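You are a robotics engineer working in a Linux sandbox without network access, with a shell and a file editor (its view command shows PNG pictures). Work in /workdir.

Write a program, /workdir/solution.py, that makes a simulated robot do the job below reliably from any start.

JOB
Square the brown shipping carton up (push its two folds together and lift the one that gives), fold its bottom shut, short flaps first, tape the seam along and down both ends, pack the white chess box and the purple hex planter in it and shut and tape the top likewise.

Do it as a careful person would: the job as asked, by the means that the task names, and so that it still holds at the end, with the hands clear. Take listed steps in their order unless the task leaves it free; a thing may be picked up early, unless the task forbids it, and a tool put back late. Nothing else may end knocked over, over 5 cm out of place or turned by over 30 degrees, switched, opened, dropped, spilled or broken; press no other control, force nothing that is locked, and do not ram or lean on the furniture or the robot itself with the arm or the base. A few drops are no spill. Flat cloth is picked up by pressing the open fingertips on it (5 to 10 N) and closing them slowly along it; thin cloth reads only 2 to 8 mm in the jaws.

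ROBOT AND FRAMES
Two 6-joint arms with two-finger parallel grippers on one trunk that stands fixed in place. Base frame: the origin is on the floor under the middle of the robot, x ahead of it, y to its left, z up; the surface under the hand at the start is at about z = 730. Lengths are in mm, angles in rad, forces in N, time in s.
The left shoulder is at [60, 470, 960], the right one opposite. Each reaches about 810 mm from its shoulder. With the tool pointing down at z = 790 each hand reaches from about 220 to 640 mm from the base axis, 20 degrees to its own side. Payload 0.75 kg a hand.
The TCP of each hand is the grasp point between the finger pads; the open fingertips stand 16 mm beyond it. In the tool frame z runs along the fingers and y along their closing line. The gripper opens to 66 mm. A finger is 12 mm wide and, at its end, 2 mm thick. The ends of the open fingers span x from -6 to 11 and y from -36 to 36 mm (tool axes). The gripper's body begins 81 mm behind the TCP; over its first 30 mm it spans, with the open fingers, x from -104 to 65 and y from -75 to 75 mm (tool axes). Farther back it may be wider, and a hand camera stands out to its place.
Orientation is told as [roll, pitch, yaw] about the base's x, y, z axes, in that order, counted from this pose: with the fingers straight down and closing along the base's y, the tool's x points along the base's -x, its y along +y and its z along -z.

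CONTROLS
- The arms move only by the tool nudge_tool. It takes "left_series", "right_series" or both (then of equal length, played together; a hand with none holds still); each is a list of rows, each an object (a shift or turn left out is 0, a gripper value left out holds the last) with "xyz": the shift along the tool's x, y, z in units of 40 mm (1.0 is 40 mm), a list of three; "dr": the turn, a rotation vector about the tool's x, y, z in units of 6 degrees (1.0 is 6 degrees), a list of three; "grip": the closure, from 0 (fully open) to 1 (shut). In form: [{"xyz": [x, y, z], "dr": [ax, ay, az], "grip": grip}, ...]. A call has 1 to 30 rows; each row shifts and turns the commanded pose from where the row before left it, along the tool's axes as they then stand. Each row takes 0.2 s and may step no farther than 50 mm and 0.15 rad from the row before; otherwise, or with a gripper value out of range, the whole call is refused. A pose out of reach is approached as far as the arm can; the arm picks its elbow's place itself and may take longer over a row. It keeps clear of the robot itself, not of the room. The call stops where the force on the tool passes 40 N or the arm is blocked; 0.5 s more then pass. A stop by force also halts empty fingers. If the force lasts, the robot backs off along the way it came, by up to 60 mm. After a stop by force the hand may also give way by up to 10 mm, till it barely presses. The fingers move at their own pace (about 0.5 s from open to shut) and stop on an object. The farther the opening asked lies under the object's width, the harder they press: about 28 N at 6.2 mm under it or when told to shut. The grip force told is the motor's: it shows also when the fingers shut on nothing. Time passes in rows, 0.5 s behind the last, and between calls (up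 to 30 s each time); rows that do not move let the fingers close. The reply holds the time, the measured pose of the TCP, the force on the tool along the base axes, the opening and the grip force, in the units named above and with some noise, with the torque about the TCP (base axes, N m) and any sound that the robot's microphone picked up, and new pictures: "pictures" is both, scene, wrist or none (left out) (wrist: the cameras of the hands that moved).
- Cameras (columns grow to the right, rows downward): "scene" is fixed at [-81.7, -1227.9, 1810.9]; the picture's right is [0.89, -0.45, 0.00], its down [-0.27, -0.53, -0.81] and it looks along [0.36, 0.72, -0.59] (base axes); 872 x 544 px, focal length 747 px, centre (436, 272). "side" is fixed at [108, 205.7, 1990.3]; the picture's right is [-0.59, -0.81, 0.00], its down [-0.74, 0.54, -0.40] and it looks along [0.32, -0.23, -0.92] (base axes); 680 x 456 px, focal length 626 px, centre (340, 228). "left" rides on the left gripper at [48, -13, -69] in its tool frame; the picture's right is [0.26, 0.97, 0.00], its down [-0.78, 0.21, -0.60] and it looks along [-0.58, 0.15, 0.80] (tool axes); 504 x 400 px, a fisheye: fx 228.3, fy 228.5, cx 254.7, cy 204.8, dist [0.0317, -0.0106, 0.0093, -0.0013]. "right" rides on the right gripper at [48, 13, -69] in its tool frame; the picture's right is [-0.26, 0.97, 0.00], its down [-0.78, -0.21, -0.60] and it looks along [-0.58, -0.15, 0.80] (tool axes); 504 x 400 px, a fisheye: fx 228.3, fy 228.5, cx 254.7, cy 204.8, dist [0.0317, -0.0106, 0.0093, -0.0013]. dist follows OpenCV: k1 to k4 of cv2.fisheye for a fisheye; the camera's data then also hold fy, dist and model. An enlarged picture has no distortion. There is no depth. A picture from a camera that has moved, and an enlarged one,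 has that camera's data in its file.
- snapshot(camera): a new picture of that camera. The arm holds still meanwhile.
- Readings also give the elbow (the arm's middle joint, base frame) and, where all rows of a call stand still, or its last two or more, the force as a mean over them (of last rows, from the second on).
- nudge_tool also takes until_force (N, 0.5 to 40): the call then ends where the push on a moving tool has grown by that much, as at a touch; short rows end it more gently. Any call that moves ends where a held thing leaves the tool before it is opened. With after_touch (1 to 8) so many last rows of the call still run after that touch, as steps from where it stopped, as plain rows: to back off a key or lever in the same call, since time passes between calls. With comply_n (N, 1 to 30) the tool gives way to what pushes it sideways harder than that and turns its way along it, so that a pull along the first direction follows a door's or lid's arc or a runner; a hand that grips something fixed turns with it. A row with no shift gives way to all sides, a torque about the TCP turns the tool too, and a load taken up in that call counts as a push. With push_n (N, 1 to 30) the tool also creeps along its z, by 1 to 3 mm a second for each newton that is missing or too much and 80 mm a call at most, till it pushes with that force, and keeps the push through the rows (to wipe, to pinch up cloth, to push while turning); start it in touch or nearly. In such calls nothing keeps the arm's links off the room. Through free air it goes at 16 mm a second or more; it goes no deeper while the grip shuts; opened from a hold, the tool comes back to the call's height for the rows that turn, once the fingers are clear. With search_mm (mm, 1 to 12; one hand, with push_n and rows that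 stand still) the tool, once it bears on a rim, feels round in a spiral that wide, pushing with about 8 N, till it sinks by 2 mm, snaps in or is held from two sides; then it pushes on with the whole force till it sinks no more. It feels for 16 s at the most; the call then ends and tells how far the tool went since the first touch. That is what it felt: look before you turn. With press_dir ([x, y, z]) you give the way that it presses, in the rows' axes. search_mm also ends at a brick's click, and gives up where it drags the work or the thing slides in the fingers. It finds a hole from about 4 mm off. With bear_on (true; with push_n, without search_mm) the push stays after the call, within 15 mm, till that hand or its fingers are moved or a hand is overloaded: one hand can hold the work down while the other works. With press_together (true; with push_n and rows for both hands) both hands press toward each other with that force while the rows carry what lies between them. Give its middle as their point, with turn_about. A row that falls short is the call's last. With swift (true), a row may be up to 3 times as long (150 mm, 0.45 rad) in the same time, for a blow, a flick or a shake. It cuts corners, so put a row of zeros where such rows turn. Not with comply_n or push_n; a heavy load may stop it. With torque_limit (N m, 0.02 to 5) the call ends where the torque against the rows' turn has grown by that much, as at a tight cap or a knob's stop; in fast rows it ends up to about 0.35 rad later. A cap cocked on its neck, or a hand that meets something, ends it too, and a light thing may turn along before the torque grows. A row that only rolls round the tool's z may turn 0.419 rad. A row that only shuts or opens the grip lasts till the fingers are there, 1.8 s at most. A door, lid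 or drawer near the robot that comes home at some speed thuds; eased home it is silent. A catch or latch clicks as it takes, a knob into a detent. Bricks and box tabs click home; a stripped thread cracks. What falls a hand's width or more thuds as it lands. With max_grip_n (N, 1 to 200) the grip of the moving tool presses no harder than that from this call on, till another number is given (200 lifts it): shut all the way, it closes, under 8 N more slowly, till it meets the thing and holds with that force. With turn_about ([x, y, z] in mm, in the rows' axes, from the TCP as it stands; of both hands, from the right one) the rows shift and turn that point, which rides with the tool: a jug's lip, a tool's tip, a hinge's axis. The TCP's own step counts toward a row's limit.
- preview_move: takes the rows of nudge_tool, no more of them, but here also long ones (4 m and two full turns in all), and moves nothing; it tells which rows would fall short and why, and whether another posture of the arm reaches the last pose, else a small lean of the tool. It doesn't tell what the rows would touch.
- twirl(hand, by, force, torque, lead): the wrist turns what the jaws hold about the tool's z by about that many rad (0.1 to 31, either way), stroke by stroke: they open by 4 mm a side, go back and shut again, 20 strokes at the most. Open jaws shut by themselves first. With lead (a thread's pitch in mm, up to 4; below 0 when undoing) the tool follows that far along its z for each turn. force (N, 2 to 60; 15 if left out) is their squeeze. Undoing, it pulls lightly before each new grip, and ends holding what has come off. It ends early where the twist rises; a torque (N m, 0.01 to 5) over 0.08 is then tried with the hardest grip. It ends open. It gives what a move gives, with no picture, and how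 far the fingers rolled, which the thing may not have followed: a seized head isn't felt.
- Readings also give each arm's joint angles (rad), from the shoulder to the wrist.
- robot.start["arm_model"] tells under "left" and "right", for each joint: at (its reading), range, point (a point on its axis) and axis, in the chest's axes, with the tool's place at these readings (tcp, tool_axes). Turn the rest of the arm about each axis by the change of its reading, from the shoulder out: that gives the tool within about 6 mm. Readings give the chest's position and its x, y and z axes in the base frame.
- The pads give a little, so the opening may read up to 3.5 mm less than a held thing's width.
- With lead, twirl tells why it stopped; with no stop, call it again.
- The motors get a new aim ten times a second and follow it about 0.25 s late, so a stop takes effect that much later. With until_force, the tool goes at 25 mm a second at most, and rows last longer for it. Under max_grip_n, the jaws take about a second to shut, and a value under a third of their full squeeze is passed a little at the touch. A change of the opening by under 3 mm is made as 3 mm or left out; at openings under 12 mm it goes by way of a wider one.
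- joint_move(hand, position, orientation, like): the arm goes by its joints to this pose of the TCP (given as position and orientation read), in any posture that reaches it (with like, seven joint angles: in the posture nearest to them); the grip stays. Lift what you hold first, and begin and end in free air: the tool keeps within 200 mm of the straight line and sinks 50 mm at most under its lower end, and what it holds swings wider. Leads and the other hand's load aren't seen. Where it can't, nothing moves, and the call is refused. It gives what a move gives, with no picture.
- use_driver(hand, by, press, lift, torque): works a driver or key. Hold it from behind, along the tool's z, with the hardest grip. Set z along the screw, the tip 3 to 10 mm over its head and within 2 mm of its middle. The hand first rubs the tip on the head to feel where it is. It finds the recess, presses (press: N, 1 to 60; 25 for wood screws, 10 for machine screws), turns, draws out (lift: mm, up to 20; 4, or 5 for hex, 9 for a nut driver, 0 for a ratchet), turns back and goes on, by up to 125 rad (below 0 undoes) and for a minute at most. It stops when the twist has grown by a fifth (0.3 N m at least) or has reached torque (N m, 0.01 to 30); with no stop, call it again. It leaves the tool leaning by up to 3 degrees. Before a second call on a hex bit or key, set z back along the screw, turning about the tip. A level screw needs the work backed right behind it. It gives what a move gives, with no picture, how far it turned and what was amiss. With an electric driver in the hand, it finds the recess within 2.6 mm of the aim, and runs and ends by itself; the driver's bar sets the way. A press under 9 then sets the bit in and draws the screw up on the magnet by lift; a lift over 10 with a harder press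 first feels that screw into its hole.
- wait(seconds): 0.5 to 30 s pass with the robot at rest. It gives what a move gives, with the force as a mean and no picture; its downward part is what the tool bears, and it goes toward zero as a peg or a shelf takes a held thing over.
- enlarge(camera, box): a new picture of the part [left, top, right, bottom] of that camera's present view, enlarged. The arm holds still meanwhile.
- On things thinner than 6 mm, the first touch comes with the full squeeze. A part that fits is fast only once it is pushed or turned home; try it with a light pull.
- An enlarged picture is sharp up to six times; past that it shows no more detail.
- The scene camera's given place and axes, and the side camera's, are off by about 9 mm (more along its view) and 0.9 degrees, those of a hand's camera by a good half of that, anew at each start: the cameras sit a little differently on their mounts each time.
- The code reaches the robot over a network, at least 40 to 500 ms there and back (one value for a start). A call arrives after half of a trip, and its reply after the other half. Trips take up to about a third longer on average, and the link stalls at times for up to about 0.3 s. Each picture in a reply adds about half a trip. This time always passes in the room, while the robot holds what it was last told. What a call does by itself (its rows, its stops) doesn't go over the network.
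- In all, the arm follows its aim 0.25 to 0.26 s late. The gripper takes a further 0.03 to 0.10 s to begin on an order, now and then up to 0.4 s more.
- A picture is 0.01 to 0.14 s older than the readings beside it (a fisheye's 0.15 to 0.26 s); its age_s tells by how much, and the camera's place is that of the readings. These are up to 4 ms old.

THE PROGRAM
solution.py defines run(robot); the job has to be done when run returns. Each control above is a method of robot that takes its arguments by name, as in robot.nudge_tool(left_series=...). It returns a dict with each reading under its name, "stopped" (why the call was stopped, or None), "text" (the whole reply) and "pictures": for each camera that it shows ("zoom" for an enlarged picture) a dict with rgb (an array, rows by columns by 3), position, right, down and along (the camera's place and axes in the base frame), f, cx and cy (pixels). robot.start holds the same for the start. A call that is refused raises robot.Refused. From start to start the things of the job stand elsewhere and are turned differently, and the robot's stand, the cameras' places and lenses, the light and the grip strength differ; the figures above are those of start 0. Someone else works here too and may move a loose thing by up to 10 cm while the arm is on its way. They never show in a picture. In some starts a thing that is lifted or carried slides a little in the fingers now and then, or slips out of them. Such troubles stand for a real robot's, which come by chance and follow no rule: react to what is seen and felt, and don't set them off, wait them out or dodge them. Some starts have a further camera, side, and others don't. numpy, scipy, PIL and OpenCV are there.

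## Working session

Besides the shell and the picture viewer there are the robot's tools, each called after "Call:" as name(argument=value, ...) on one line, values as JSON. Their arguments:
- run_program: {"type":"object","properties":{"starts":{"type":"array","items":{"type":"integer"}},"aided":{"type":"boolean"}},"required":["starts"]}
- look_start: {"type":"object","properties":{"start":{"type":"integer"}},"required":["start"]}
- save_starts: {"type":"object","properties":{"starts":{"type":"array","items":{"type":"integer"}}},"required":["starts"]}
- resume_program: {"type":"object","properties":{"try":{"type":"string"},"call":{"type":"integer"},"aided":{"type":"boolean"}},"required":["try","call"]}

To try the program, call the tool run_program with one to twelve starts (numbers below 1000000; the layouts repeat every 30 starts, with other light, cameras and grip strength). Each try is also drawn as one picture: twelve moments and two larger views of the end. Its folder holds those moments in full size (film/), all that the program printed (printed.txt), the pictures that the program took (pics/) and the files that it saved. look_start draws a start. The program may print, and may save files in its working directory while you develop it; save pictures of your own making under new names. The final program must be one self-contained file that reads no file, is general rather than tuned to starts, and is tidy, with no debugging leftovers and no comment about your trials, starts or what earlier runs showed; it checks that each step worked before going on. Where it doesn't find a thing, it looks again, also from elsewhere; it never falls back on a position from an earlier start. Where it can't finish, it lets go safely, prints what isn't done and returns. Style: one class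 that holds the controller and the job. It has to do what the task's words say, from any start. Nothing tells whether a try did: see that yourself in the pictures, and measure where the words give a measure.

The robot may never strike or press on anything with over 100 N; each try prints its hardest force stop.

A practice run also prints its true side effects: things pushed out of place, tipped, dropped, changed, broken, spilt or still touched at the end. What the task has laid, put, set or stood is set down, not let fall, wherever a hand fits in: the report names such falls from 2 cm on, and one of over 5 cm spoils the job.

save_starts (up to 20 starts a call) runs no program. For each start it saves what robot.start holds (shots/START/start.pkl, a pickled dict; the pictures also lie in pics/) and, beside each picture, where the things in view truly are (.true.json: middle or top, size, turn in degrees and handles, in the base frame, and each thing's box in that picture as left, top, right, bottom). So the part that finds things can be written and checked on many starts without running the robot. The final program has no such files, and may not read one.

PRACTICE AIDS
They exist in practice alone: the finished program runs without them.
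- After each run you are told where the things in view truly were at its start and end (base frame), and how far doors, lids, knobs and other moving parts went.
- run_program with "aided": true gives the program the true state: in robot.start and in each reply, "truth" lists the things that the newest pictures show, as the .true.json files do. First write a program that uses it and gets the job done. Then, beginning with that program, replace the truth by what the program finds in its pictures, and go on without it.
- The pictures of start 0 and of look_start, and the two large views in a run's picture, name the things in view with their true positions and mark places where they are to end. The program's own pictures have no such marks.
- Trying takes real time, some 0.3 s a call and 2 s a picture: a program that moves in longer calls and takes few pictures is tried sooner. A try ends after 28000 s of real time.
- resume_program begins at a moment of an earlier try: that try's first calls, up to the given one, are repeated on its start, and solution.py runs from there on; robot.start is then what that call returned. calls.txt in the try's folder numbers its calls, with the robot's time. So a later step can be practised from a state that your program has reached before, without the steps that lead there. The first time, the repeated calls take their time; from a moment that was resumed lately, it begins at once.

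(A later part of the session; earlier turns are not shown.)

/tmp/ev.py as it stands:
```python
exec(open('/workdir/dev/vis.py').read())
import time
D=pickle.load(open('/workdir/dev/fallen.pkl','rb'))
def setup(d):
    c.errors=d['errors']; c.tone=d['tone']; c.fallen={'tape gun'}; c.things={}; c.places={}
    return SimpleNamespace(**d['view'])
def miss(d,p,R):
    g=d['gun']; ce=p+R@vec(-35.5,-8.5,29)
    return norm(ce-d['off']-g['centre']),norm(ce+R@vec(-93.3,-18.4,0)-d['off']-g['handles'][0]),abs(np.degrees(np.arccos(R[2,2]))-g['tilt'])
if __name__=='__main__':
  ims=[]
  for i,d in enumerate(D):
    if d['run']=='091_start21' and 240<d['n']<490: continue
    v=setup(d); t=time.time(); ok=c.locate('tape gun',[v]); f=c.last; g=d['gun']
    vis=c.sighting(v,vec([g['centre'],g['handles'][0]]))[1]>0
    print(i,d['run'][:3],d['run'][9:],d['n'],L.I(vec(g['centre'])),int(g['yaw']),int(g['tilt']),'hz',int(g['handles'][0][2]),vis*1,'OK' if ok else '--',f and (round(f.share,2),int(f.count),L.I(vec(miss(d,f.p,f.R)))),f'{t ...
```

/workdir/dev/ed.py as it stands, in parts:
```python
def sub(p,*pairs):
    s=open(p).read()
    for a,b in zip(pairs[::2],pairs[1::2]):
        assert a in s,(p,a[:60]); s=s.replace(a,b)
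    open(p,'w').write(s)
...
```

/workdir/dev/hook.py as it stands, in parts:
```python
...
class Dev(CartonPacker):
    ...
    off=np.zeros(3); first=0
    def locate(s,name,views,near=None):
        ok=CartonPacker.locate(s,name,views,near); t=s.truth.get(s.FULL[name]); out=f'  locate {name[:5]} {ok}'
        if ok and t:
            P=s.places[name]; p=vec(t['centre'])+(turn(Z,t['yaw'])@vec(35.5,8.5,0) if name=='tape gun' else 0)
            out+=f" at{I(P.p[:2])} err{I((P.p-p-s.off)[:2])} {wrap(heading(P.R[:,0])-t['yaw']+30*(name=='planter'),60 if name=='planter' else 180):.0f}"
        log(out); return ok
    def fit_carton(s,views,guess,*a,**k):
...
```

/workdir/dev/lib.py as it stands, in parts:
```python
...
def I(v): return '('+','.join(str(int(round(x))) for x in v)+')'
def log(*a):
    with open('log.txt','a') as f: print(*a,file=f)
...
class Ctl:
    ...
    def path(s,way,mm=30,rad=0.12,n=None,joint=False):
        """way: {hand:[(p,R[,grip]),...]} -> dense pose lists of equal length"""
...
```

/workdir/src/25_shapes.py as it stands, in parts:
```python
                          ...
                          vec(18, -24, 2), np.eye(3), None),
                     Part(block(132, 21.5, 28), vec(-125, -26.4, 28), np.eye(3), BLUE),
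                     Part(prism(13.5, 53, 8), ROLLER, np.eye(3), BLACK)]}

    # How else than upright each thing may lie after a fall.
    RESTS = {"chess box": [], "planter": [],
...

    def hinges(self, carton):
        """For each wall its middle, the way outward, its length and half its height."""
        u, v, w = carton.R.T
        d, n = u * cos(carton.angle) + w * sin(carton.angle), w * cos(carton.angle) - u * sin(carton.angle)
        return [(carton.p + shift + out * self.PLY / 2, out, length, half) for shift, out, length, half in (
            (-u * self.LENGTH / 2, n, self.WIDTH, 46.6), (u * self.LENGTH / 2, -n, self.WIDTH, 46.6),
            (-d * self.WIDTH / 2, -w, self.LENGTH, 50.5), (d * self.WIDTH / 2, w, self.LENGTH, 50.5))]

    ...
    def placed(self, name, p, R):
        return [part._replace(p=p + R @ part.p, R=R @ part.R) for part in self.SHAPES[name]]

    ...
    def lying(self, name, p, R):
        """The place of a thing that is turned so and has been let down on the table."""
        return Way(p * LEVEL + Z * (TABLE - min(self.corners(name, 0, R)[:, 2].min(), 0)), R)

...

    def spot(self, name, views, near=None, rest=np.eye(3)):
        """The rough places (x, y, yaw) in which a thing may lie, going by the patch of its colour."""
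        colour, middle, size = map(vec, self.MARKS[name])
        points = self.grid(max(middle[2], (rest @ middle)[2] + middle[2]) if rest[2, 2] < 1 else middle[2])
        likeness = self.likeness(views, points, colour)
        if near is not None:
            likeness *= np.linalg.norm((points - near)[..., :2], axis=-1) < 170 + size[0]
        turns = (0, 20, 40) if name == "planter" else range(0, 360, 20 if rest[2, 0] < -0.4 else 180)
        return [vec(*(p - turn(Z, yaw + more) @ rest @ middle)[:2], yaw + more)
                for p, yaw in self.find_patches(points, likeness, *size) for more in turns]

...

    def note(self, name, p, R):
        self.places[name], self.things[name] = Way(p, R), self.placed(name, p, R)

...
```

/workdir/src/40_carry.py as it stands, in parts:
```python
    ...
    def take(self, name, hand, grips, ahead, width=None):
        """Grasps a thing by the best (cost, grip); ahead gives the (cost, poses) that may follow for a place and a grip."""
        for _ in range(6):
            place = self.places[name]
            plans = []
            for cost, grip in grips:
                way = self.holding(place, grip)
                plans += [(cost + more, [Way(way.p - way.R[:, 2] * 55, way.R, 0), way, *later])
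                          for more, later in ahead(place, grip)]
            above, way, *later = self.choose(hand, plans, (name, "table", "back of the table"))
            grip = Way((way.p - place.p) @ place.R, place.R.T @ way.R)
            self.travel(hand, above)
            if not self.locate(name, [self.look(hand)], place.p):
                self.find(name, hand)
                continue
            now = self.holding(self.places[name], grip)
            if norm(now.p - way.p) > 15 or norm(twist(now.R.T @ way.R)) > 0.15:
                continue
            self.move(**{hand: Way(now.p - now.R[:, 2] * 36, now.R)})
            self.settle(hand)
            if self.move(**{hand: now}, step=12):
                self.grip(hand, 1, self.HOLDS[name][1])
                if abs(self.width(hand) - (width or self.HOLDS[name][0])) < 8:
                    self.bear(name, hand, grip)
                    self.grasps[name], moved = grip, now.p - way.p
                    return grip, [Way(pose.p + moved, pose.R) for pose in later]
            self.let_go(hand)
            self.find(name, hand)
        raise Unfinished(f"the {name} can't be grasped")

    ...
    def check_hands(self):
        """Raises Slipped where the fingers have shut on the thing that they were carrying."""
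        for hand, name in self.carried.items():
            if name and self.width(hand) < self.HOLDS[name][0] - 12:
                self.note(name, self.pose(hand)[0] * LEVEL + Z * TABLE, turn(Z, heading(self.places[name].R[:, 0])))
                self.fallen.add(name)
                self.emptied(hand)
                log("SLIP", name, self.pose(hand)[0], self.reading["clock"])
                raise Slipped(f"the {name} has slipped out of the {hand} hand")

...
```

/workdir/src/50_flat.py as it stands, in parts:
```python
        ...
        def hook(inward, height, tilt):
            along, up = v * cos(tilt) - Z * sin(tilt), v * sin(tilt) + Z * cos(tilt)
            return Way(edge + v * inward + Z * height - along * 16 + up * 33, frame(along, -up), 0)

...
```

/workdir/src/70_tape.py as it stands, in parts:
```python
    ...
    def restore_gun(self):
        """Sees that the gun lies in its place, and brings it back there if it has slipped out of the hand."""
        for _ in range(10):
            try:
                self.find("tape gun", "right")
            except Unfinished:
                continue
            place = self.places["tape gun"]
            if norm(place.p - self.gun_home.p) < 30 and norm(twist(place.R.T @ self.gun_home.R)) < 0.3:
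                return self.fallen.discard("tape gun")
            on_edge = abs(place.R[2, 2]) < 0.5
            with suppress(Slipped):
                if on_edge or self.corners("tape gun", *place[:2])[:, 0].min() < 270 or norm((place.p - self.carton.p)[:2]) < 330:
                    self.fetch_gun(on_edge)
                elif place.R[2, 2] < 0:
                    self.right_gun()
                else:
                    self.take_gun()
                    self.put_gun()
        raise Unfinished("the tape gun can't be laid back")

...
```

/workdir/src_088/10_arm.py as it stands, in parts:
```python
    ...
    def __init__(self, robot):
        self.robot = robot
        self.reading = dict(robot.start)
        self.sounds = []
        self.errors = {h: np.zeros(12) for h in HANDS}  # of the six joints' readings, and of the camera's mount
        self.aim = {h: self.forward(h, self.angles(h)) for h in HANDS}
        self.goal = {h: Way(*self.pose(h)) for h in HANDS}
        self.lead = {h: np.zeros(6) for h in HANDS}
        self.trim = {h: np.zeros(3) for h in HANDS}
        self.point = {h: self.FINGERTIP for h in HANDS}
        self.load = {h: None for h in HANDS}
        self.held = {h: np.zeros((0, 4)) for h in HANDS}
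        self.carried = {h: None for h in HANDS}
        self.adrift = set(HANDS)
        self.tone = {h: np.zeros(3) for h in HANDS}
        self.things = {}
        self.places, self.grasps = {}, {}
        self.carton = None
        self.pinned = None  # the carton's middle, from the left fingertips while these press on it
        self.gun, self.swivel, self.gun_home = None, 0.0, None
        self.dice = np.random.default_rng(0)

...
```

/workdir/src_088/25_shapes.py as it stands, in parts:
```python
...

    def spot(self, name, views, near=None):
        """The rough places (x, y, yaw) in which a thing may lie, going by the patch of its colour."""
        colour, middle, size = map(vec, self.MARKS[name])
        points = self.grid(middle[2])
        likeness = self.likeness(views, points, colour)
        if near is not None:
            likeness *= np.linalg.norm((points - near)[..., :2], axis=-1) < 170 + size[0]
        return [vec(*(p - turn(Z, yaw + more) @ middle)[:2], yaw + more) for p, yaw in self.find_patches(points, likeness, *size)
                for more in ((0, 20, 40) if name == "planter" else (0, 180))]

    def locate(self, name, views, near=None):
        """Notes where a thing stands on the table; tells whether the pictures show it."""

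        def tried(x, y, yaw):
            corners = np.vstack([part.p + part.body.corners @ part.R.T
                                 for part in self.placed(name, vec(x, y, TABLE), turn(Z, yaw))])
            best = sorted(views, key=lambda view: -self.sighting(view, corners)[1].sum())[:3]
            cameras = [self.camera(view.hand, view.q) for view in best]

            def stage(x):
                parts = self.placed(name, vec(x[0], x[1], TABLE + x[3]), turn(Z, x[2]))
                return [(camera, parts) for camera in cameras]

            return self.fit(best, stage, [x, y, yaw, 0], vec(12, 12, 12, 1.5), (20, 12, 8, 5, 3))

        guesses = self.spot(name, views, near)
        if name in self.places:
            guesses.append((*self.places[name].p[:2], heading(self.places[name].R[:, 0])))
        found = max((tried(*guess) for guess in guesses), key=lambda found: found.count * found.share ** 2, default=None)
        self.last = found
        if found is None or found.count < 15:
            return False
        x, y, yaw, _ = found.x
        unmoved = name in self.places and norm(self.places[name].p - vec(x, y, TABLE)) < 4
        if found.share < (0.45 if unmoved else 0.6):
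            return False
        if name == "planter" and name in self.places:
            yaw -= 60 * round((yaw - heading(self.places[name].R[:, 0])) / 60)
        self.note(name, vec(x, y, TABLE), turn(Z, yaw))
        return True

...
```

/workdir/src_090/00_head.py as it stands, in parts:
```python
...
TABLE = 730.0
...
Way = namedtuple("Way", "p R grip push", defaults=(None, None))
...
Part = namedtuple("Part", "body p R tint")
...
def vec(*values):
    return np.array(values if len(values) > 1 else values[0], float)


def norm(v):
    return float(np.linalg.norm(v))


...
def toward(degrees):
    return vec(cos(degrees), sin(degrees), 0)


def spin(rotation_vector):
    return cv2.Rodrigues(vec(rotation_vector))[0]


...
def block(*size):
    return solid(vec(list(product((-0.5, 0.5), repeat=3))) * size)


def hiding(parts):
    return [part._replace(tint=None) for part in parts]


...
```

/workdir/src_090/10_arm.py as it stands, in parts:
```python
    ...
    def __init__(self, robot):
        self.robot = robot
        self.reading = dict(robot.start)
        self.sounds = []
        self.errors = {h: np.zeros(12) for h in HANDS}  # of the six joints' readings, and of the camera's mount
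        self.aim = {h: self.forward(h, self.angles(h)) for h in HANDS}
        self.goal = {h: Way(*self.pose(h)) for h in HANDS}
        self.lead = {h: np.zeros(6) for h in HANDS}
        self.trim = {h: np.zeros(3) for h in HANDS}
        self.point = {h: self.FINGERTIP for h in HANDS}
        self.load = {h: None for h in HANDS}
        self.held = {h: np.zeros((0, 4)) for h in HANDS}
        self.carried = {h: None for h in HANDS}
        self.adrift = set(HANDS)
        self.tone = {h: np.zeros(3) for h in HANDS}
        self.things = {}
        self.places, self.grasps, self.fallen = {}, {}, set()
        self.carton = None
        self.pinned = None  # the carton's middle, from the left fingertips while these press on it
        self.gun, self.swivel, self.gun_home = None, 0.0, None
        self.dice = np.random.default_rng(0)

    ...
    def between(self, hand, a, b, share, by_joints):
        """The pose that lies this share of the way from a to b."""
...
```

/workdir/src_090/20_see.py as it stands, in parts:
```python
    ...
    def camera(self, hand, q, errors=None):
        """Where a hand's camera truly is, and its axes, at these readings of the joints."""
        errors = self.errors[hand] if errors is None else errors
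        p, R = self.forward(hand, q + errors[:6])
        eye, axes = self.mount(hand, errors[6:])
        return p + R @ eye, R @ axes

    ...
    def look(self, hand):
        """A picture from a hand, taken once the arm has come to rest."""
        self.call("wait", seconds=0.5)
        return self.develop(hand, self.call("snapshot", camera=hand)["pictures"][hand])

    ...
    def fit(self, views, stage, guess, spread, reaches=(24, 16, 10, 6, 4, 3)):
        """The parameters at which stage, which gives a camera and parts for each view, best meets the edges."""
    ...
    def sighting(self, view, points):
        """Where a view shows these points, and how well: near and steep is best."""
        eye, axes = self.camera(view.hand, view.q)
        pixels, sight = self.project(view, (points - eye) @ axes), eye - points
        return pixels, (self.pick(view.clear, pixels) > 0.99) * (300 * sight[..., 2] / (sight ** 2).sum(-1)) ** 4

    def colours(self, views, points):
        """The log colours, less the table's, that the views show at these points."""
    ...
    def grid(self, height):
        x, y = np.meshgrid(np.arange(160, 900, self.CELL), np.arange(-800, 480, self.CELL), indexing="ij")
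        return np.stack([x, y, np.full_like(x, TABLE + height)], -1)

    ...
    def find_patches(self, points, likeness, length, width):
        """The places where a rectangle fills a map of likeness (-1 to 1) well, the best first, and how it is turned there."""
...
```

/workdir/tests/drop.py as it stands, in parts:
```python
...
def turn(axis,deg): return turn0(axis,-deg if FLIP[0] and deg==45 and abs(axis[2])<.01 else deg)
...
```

View /workdir/view/a.png

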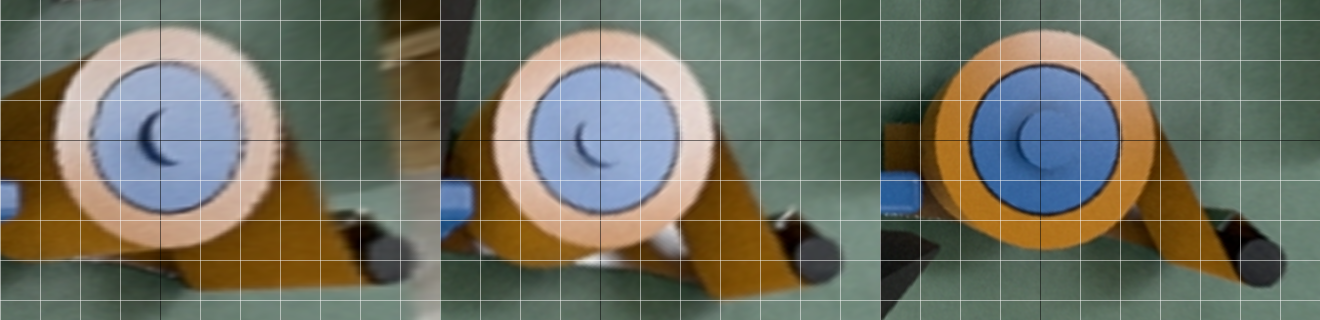

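```bash
cd /workdir; cat > /tmp/e3.py <<'E'
import sys; sys.path.insert(0,'/workdir/dev')
from ed import *
sub('src/25_shapes.py','''                     Part(block(132, 21.5, 28)''','''                     Part(block(104, 1, 47), vec(71.5, -20, 28.5), turn(Z, -62), None),
                     Part(block(132, 21.5, 28)''')
between('src/25_shapes.py','    # How else than upright','    def hinges','''    # How the gun may lie after a fall: on either face, or on either edge, on one of which it rolls.
    RESTS = [np.eye(3), turn(X, 180), turn(Y, -6.5) @ turn(X, 90), *(turn(Y, by) @ turn(X, -90) for by in (-21, -4, 14, 31, 48))]

''')
between('src/25_shapes.py','    def spot(','    def note(','''    def spot(self, name, views, near=None):
        """The rough places (x, y, yaw) in which a thing may lie, going by the patch of its colour."""
        colour, middle, size = map(vec, self.MARKS[name])
        points = self.grid(middle[2])
        likeness = self.likeness(views, points, colour)
        if near is not None:
            likeness *= np.linalg.norm((points - near)[..., :2], axis=-1) < 170 + size[0]
        return [vec(*(p - turn(Z, yaw + more) @ middle)[:2], yaw + more)
                for p, yaw in self.find_patches(points, likeness, *size)
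                for more in ((0, 20, 40) if name == "planter" else (0, 180))]

    def spot_fallen_gun(self, views, near):
        """The poses near a place in which the gun's handle and roll best cover what is blue and orange in the views."""
        marks = vec([(x, -26.4, 28) for x in (-75, -110, -145, -180)] + [toward(60 * k) * 44 + Z * 28 for k in range(6)])
        shifts = vec(list(product(range(-260, 261, 13), range(-260, 261, 13), [0])))
        views, poses = sorted(views, key=lambda view: -self.sighting(view, near + shifts)[1].clip(0, 0.3).sum())[:3], []
        for rest in self.RESTS:
            votes = []
            for yaw in range(0, 360, 15):
                p, R = self.lying("tape gun", near, turn(Z, yaw) @ rest)[:2]
                warmth = self.colours(views, p + shifts[:, None] + marks @ R.T)[0] @ vec(1, 0, -1)
                scores = 2 * (-warmth[:, :4] - 0.2).clip(0, 0.3).sum(1) + (warmth[:, 4:] - 0.7).clip(0, 0.3).sum(1)
                scores = cv2.GaussianBlur(scores.reshape(41, 41), (0, 0), 0.6)
                votes.append((scores.max(), Way(p + shifts[scores.argmax()], R)))
            poses += [pose for _, pose in sorted(votes, key=lambda vote: -vote[0])[:3]]
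        return poses

    def locate(self, name, views, near=None, known=False):
        """Notes where a thing lies on the table; tells whether the pictures show it. A known one was seen just now."""
        fallen, before = name == "tape gun" and self.gun_fallen, self.places.get(name)

        def tried(guess):
            corners = self.corners(name, guess.p, guess.R)
            best = sorted(views, key=lambda view: -self.sighting(view, corners)[1].sum())[:3]
            cameras = [self.camera(view.hand, view.q) for view in best]

            def made(x):
                return self.lying(name, guess.p + x[:3], turn(Z, x[3]) @ guess.R @ spin(np.radians(x[4:]) * fallen))

            def stage(x):
                p, R = made(x)[:2]
                parts = self.placed(name, p + Z * x[2], R) + hiding(self.things.get("carton", []))
                return [(camera, parts) for camera in cameras]

            found = self.fit(best, stage, np.zeros(7), vec(12, 12, 1.5, 12, 2, 2, 8), (20, 20, 12, 8, 5, 3)[not fallen:])
            found.p, found.R = made(found.x)[:2]
            return found

        if fallen:
            guesses = [] if known else self.spot_fallen_gun(views, before.p if near is None else near)
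        else:
            guesses = [Way(vec(x, y, TABLE), turn(Z, yaw)) for x, y, yaw in self.spot(name, views, near)]
        found = max(map(tried, guesses + [before] * bool(before)), key=lambda found: found.count * found.share ** 2, default=None)
        self.last = found
        if (found is None or found.count < (45 if fallen and not known else 15)
                or found.share < (0.45 if before and norm(before.p - found.p) < 4 else 0.6)):
            return False
        if name == "planter" and before:
            found.R = min((found.R @ turn(Z, by) for by in range(0, 360, 60)), key=lambda R: norm(R - before.R))
        self.note(name, found.p, found.R)
        return True

''')
sub('src/10_arm.py','self.places, self.grasps, self.fallen = {}, {}, set()','self.places, self.grasps = {}, {}',
    'self.gun, self.swivel, self.gun_home = None, 0.0, None','self.gun, self.swivel, self.gun_home, self.gun_fallen = None, 0.0, None, False')
sub('src/40_carry.py','self.fallen.add(name)','self.gun_fallen |= name == "tape gun"',
   '''            if not self.locate(name, [self.look(hand)], place.p):
                self.find''','''            if not self.locate(name, [self.look(hand)], place.p, known=True):
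                self.find''')
sub('src/70_tape.py','''                return self.fallen.discard("tape gun")''','''                self.gun_fallen = False
                return''')
sub('dev/hook.py','def locate(s,name,views,near=None):','def locate(s,name,views,near=None,known=False):','locate(s,name,views,near);','locate(s,name,views,near,known);',
 '''        log(out); return ok''','''        if name=='tape gun' and s.gun_fallen and t and s.last:
            f=s.last; ce=f.p+f.R@vec(-35.5,-8.5,29)-s.off; out=f"  locate fallen {ok} {f.share:.2f}/{f.count} at{I(f.p)} miss{I(vec(norm(ce-t['centre']),norm(ce+f.R@vec(-93.3,-18.4,0)-t['handles'][0]),np.degrees(np.arccos(f.R[2,2]))-t.get('tilt',0)))}"
        log(out); return ok''')
E
python3 /tmp/e3.py; tools/offline; sed -i "s/c.fallen={'tape gun'}; c.things={}; c.places={}/c.gun_fallen=True; c.things={}; c.places={'tape gun':Way(vec(d['gun']['centre'])*LEVEL+vec(-80,60,730),np.eye(3))}/" /tmp/ev.py; python3 /tmp/ev.py | sed 's/np.float64//g' | cut -d' ' -f1,5-
```

```text
0 (528,-289,757) 83 176 hz 751 [1 0] -- ((0.49), 36, '(221,212,86)') 1.3
1 (525,-289,757) 83 174 hz 751 [1 1] OK ((0.79), 71, '(3,3,2)') 1.3
2 (526,-290,757) 82 176 hz 751 [1 0] -- ((0.78), 14, '(320,461,86)') 1.3
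3 (508,-292,757) 77 176 hz 751 [0 0] -- ((0.19), 21, '(59,23,175)') 1.3
4 (506,-292,757) 77 176 hz 751 [1 1] OK ((0.69), 70, '(7,7,1)') 1.3
5 (503,-292,757) 76 175 hz 751 [0 1] -- ((1.0), 24, '(35,10,174)') 1.2
6 (502,-293,757) 75 176 hz 751 [1 0] -- ((0.19), 27, '(345,306,85)') 1.3
7 (500,-293,757) 75 176 hz 751 [1 1] OK ((0.86), 60, '(3,9,1)') 1.3
8 (495,-292,758) 74 174 hz 751 [0 1] -- ((0.95), 40, '(5,4,2)') 1.3
9 (496,-293,757) 74 176 hz 751 [1 1] OK ((0.8), 82, '(6,14,2)') 1.3
10 (493,-293,757) 73 176 hz 751 [1 1] OK ((0.85), 69, '(4,6,4)') 1.3
11 (490,-293,757) 73 175 hz 751 [1 1] OK ((0.72), 82, '(8,11,3)') 1.3
12 (474,-292,757) 68 175 hz 751 [0 0] -- ((0.17), 25, '(63,21,175)') 1.3
13 (472,-292,758) 67 174 hz 751 [1 1] OK ((0.79), 81, '(3,10,5)') 1.3
14 (473,-293,757) 67 176 hz 751 [0 1] -- ((1.0), 31, '(5,7,4)') 1.2
15 (470,-293,757) 66 176 hz 751 [1 0] -- ((0.27), 17, '(321,437,87)') 1.2
16 (466,-291,758) 65 174 hz 751 [1 1] -- ((0.27), 45, '(54,40,84)') 1.2
17 (464,-291,758) 65 174 hz 751 [1 1] OK ((0.64), 54, '(4,5,5)') 1.2
18 (462,-291,757) 64 175 hz 751 [1 1] OK ((0.83), 72, '(5,6,4)') 1.2
19 (580,-437,783) 167 90 hz 773 [1 1] -- ((0.59), 76, '(5,6,1)') 1.2
20 (580,-437,783) 167 90 hz 773 [1 0] -- ((0.37), 48, '(75,265,0)') 1.2
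21 (580,-437,783) 167 90 hz 773 [1 0] -- ((0.63), 43, '(10,36,1)') 1.3
22 (590,-400,817) -2 90 hz 896 [1 1] OK ((0.65), 53, '(4,2,0)') 1.2
23 (590,-400,817) -2 90 hz 896 [1 1] -- ((0.57), 81, '(3,2,1)') 1.2
24 (600,-421,817) 17 90 hz 898 [1 0] -- ((0.32), 23, '(15,20,2)') 1.1
25 (600,-421,817) 17 90 hz 898 [1 1] OK ((0.87), 121, '(3,3,0)') 1.2
26 (600,-421,817) 17 90 hz 898 [1 1] OK ((0.77), 78, '(6,5,1)') 1.2
27 (600,-421,817) 17 90 hz 898 [0 0] -- ((0.67), 20, '(12,22,0)') 1.1
28 (495,-479,779) 27 90 hz 762 [0 0] -- ((0.22), 24, '(378,303,0)') 1.2
29 (557,-347,779) -153 90 hz 762 [0 0] -- ((0.48), 48, '(2,2,2)') 1.2
30 (557,-347,779) -153 90 hz 762 [1 1] OK ((0.82), 83, '(3,4,0)') 1.2
31 (557,-347,779) -153 90 hz 762 [1 1] OK ((0.7), 70, '(3,4,1)') 1.2
32 (611,-449,818) -6 90 hz 900 [1 1] -- ((0.66), 44, '(2,1,1)') 1.2
33 (614,-444,817) -13 90 hz 898 [1 1] OK ((0.68), 105, '(1,1,0)') 1.2
34 (614,-444,817) -13 90 hz 898 [1 0] -- ((0.47), 45, '(7,23,0)') 1.2
35 (614,-444,817) -13 90 hz 898 [1 1] OK ((0.8), 63, '(2,2,0)') 1.1
36 (614,-444,817) -13 90 hz 898 [0 0] -- ((0.33), 32, '(120,125,0)') 1.1
37 (497,-416,779) -14 90 hz 762 [1 0] -- ((0.89), 25, '(10,34,1)') 1.1
38 (579,-418,779) -179 90 hz 762 [1 1] -- ((0.6), 56, '(2,8,0)') 1.2
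39 (579,-418,779) -179 90 hz 762 [1 1] OK ((0.82), 64, '(2,2,0)') 1.1
40 (579,-418,779) -179 90 hz 762 [1 1] OK ((0.78), 72, '(1,2,0)') 1.2
41 (576,-565,757) 168 176 hz 751 [0 0] -- ((0.28), 13, '(110,109,86)') 1.1
42 (577,-566,757) 168 176 hz 751 [1 1] OK ((0.92), 70, '(4,3,2)') 1.1
43 (577,-571,757) 168 174 hz 751 [0 1] -- ((0.89), 8, '(300,310,84)') 1.2
44 (456,-453,779) 131 90 hz 762 [1 1] OK ((0.66), 78, '(4,12,1)') 1.2
45 (456,-453,779) 131 90 hz 762 [1 1] OK ((0.67), 75, '(4,7,1)') 1.1
46 (456,-453,779) 131 90 hz 762 [1 1] OK ((0.74), 72, '(6,21,0)') 1.2
47 (451,-616,757) 147 175 hz 751 [1 1] OK ((0.82), 59, '(3,9,4)') 1.2
48 (450,-618,758) 146 174 hz 751 [0 1] -- ((0.52), 14, '(35,12,173)') 1.3
49 (647,-561,757) -161 176 hz 751 [1 1] OK ((0.89), 70, '(2,1,2)') 1.3
50 (605,-389,790) -168 90 hz 801 [1 1] OK ((0.6), 81, '(6,22,0)') 1.3
51 (605,-389,790) -168 90 hz 801 [1 1] OK ((0.74), 87, '(2,4,1)') 1.4
52 (605,-389,790) -168 90 hz 801 [1 1] OK ((0.8), 137, '(2,2,0)') 1.2
102 (605,-389,790) -168 90 hz 801 [0 1] -- ((0.89), 31, '(1,1,0)') 1.2
103 (605,-389,790) -168 90 hz 801 [0 0] -- ((0.7), 21, '(45,133,1)') 1.2
104 (605,-389,790) -168 90 hz 801 [1 1] OK ((0.64), 64, '(4,14,1)') 1.2
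105 (605,-389,790) -168 90 hz 801 [1 1] OK ((0.92), 81, '(3,6,0)') 1.3
106 (605,-389,790) -168 90 hz 801 [1 1] OK ((0.93), 81, '(2,4,1)') 1.2
107 (605,-389,790) -168 90 hz 801 [0 1] OK ((0.64), 56, '(11,12,1)') 1.2
108 (605,-389,790) -168 90 hz 801 [1 1] OK ((0.85), 96, '(3,6,1)') 1.1
109 (605,-389,790) -168 90 hz 801 [1 1] OK ((0.77), 132, '(2,4,0)') 1.1
110 (605,-389,790) -168 90 hz 801 [1 1] OK ((0.82), 79, '(6,19,1)') 1.1
111 (498,-618,757) -162 176 hz 751 [1 1] OK ((0.81), 72, '(5,6,1)') 1.1
112 (498,-618,757) -162 176 hz 751 [0 1] -- ((0.96), 27, '(7,8,2)') 1.1
113 (489,-431,779) 158 90 hz 762 [1 1] OK ((0.85), 112, '(2,3,0)') 1.1
114 (489,-431,779) 158 90 hz 762 [1 1] OK ((0.69), 66, '(8,27,1)') 1.2
```

```bash
cd /workdir; cat /tmp/g5.py; grep -n "hanging\|over\|laid" runs/091_start13/log.txt | head; sed -n 255,268p runs/091_start13/calls.txt | cut -c1-220
```

```text
exec(open('/workdir/dev/vis.py').read()); exec(open('/workdir/dev/sim.py').read())
import time,traceback
Sim.see_gun=lambda s,free=True: s.in_hand(Way(vec(-80,-27,27),turn(Y,-54)@DOWN@turn(Z,180)))
Sim.check_hands=lambda s:None
Sim.find=lambda s,*a:None
for st in [k for k in TRUTH if 'blue tape gun' in TRUTH[k]]:
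    s=sim(st); g=TRUTH[st]['blue tape gun']; G=turn(Z,g['yaw'])
    s.gun_home=Way((vec(g['centre'])+G@vec(35.5,8.5,0))*LEVEL+Z*TABLE,G)
    s.note_carton(s.rested(Carton(s.WORK_PLACE,turn(Z,-42)@turn(X,-90),90.,vec([(88,88,43,43),(0,0,0,0)]))))
    d=np.random.default_rng(st); out=f'{st}'
    for rest in [np.eye(3)]+s.RESTS['tape gun']:
        p=vec(d.uniform(350,560),d.uniform(-480,-320),TABLE); yaw=d.uniform(-180,180); edge=abs(rest[2,2])<.5
        s.note('tape gun',*s.lying('tape gun',p,turn(Z,yaw)@rest)[:2]); out+=f' | {p[:2].round()} {yaw:.0f}'
        s.robot.stop['right']=52 if edge else 22; s.emptied('right'); s.park('right')
        try:
            s.fetch_gun(edge); out+=' ok'; P=s.places['tape gun']; s.robot.stop['right']=22
            if edge: s.note('tape gun',P.p*LEVEL+Z*TABLE,turn(Z,heading(P.R[:,0])))
            if rest[2,2]<-.5: s.right_gun(); out+=' ok'
            s.take_gun(); out+=' ok'
        except Unfinished as e: out+=' '+str(e)[15:30]
    print(out)
21:[140 t=265.4] over w135 B[0 0 0 0] T[0 -0 0 0] c(427,-27,783) u(-12,-99,0) v(99,-12,0) |l p(457,203,873) lag(1,0,1) w0 |r p(414,-50,859) lag(10,0,-2) w64
55:[259 t=506] ## hanging w22 gun(615,-547,910) yaw150 tilt95
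56:[261 t=508] ## over w22 gun(579,-610,917) yaw-169 tilt99
58:[267 t=523] ## laid w22 gun(637,-608,762) yaw10 tilt5
75:[338 t=659] ## hanging w54 gun(455,-455,926) yaw130 tilt86
76:[341 t=665] ## laid w54 gun(484,-577,784) yaw145 tilt132
255 496.0 s nudge_tool
256 497.5 s nudge_tool
257 500.1 s nudge_tool
258 506.0 s nudge_tool
259 506.3 s snapshot
260 508.2 s nudge_tool
261 508.5 s snapshot
262 515.6 s nudge_tool
263 518.9 s nudge_tool
264 520.8 s wait
265 521.8 s joint_move
266 522.9 s joint_move
267 523.2 s snapshot
268 524.6 s nudge_tool
```

```bash
cd /workdir; python3 - <<'E'
import json
for run,ns in (('091_start13',(259,261,267)),('091_start21',(539,541,547))):
  for l in open(f'runs/{run}/shots.txt'):
    s=json.loads(l)
    if s['n'] in ns: print(s['n'],s['pose']['right'],[round(a,2) for a in s['q']['right']],[(t['centre'],t['handles']) for t in s['truth'] if 'gun' in t['name']])
E
grep -h "STOP" runs/091_start13/log.txt; ls runs/091_start13/pics | grep scene | tr '\n' ' '
```

```text
259 [[629.2, -574.1, 1062.2], [0.113, -0.415, -0.377], 21.8] [-0.19, 0.52, 0.88, 0.04, 1.32, 0.15] [([615.0, -547.0, 910.0], [[618.0, -568.0, 1003.0]])]
261 [[612.9, -623.9, 1070.4], [0.066, -0.36, 0.066], 21.8] [-0.34, 0.65, 0.6, 0.2, 1.58, -0.39] [([579.0, -610.0, 917.0], [[597.0, -624.0, 1009.0]])]
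267 [[492.7, -659.9, 749.4], [0.073, -0.663, 0.006], 21.8] [-0.58, 0.63, 2.0, 1.63, 0.41, -2.13] [([637.0, -608.0, 762.0], [[549.0, -640.0, 754.0]])]
539 [[575.0, -566.2, 1064.8], [-0.028, -0.089, 0.288], 21.7] [-0.19, 0.61, 0.66, 0.02, 1.79, -0.47] [([553.0, -551.0, 919.0], [[560.0, -570.0, 1012.0]])]
541 [[613.3, -645.2, 1064.4], [-0.042, -0.33, 0.182], 21.7] [-0.35, 0.69, 0.54, 0.13, 1.6, -0.5] [([629.0, -623.0, 918.0], [[611.0, -645.0, 1009.0]])]
547 [[492.6, -662.3, 746.0], [-0.044, -0.628, 0.248], 21.7] [-0.59, 0.64, 1.96, 1.45, 0.42, -2.15] [([633.0, -624.0, 763.0], [[545.0, -659.0, 753.0]])]
    STOP t=518.9 stopped in row 12 (right hand): the force on the tool passed its limit at 55 N (the readings are from after th
000_scene.json 000_scene.png 126_scene.json 126_scene.png 131_scene.json 131_scene.png 135_scene.json 135_scene.png 141_scene.json 141_scene.png 157_scene.json 157_scene.png 159_scene.json 159_scene.png 163_scene.json 163_scene.png 165_scene.json 165_scene.png 167_scene.json 167_scene.png 170_scene.json 170_scene.png 182_scene.json 182_scene.png 184_scene.json 184_scene.png 201_scene.json 201_scene.png 217_scene.json 217_scene.png 233_scene.json 233_scene.png 246_scene.json 246_scene.png 278_scene.json 278_scene.png 294_scene.json 294_scene.png 296_scene.json 296_scene.png 302_scene.json 302_scene.png 332_scene.json 332_scene.png 360_scene.json 360_scene.png 375_scene.json 375_scene.png 378_scene.json 378_scene.png 
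```

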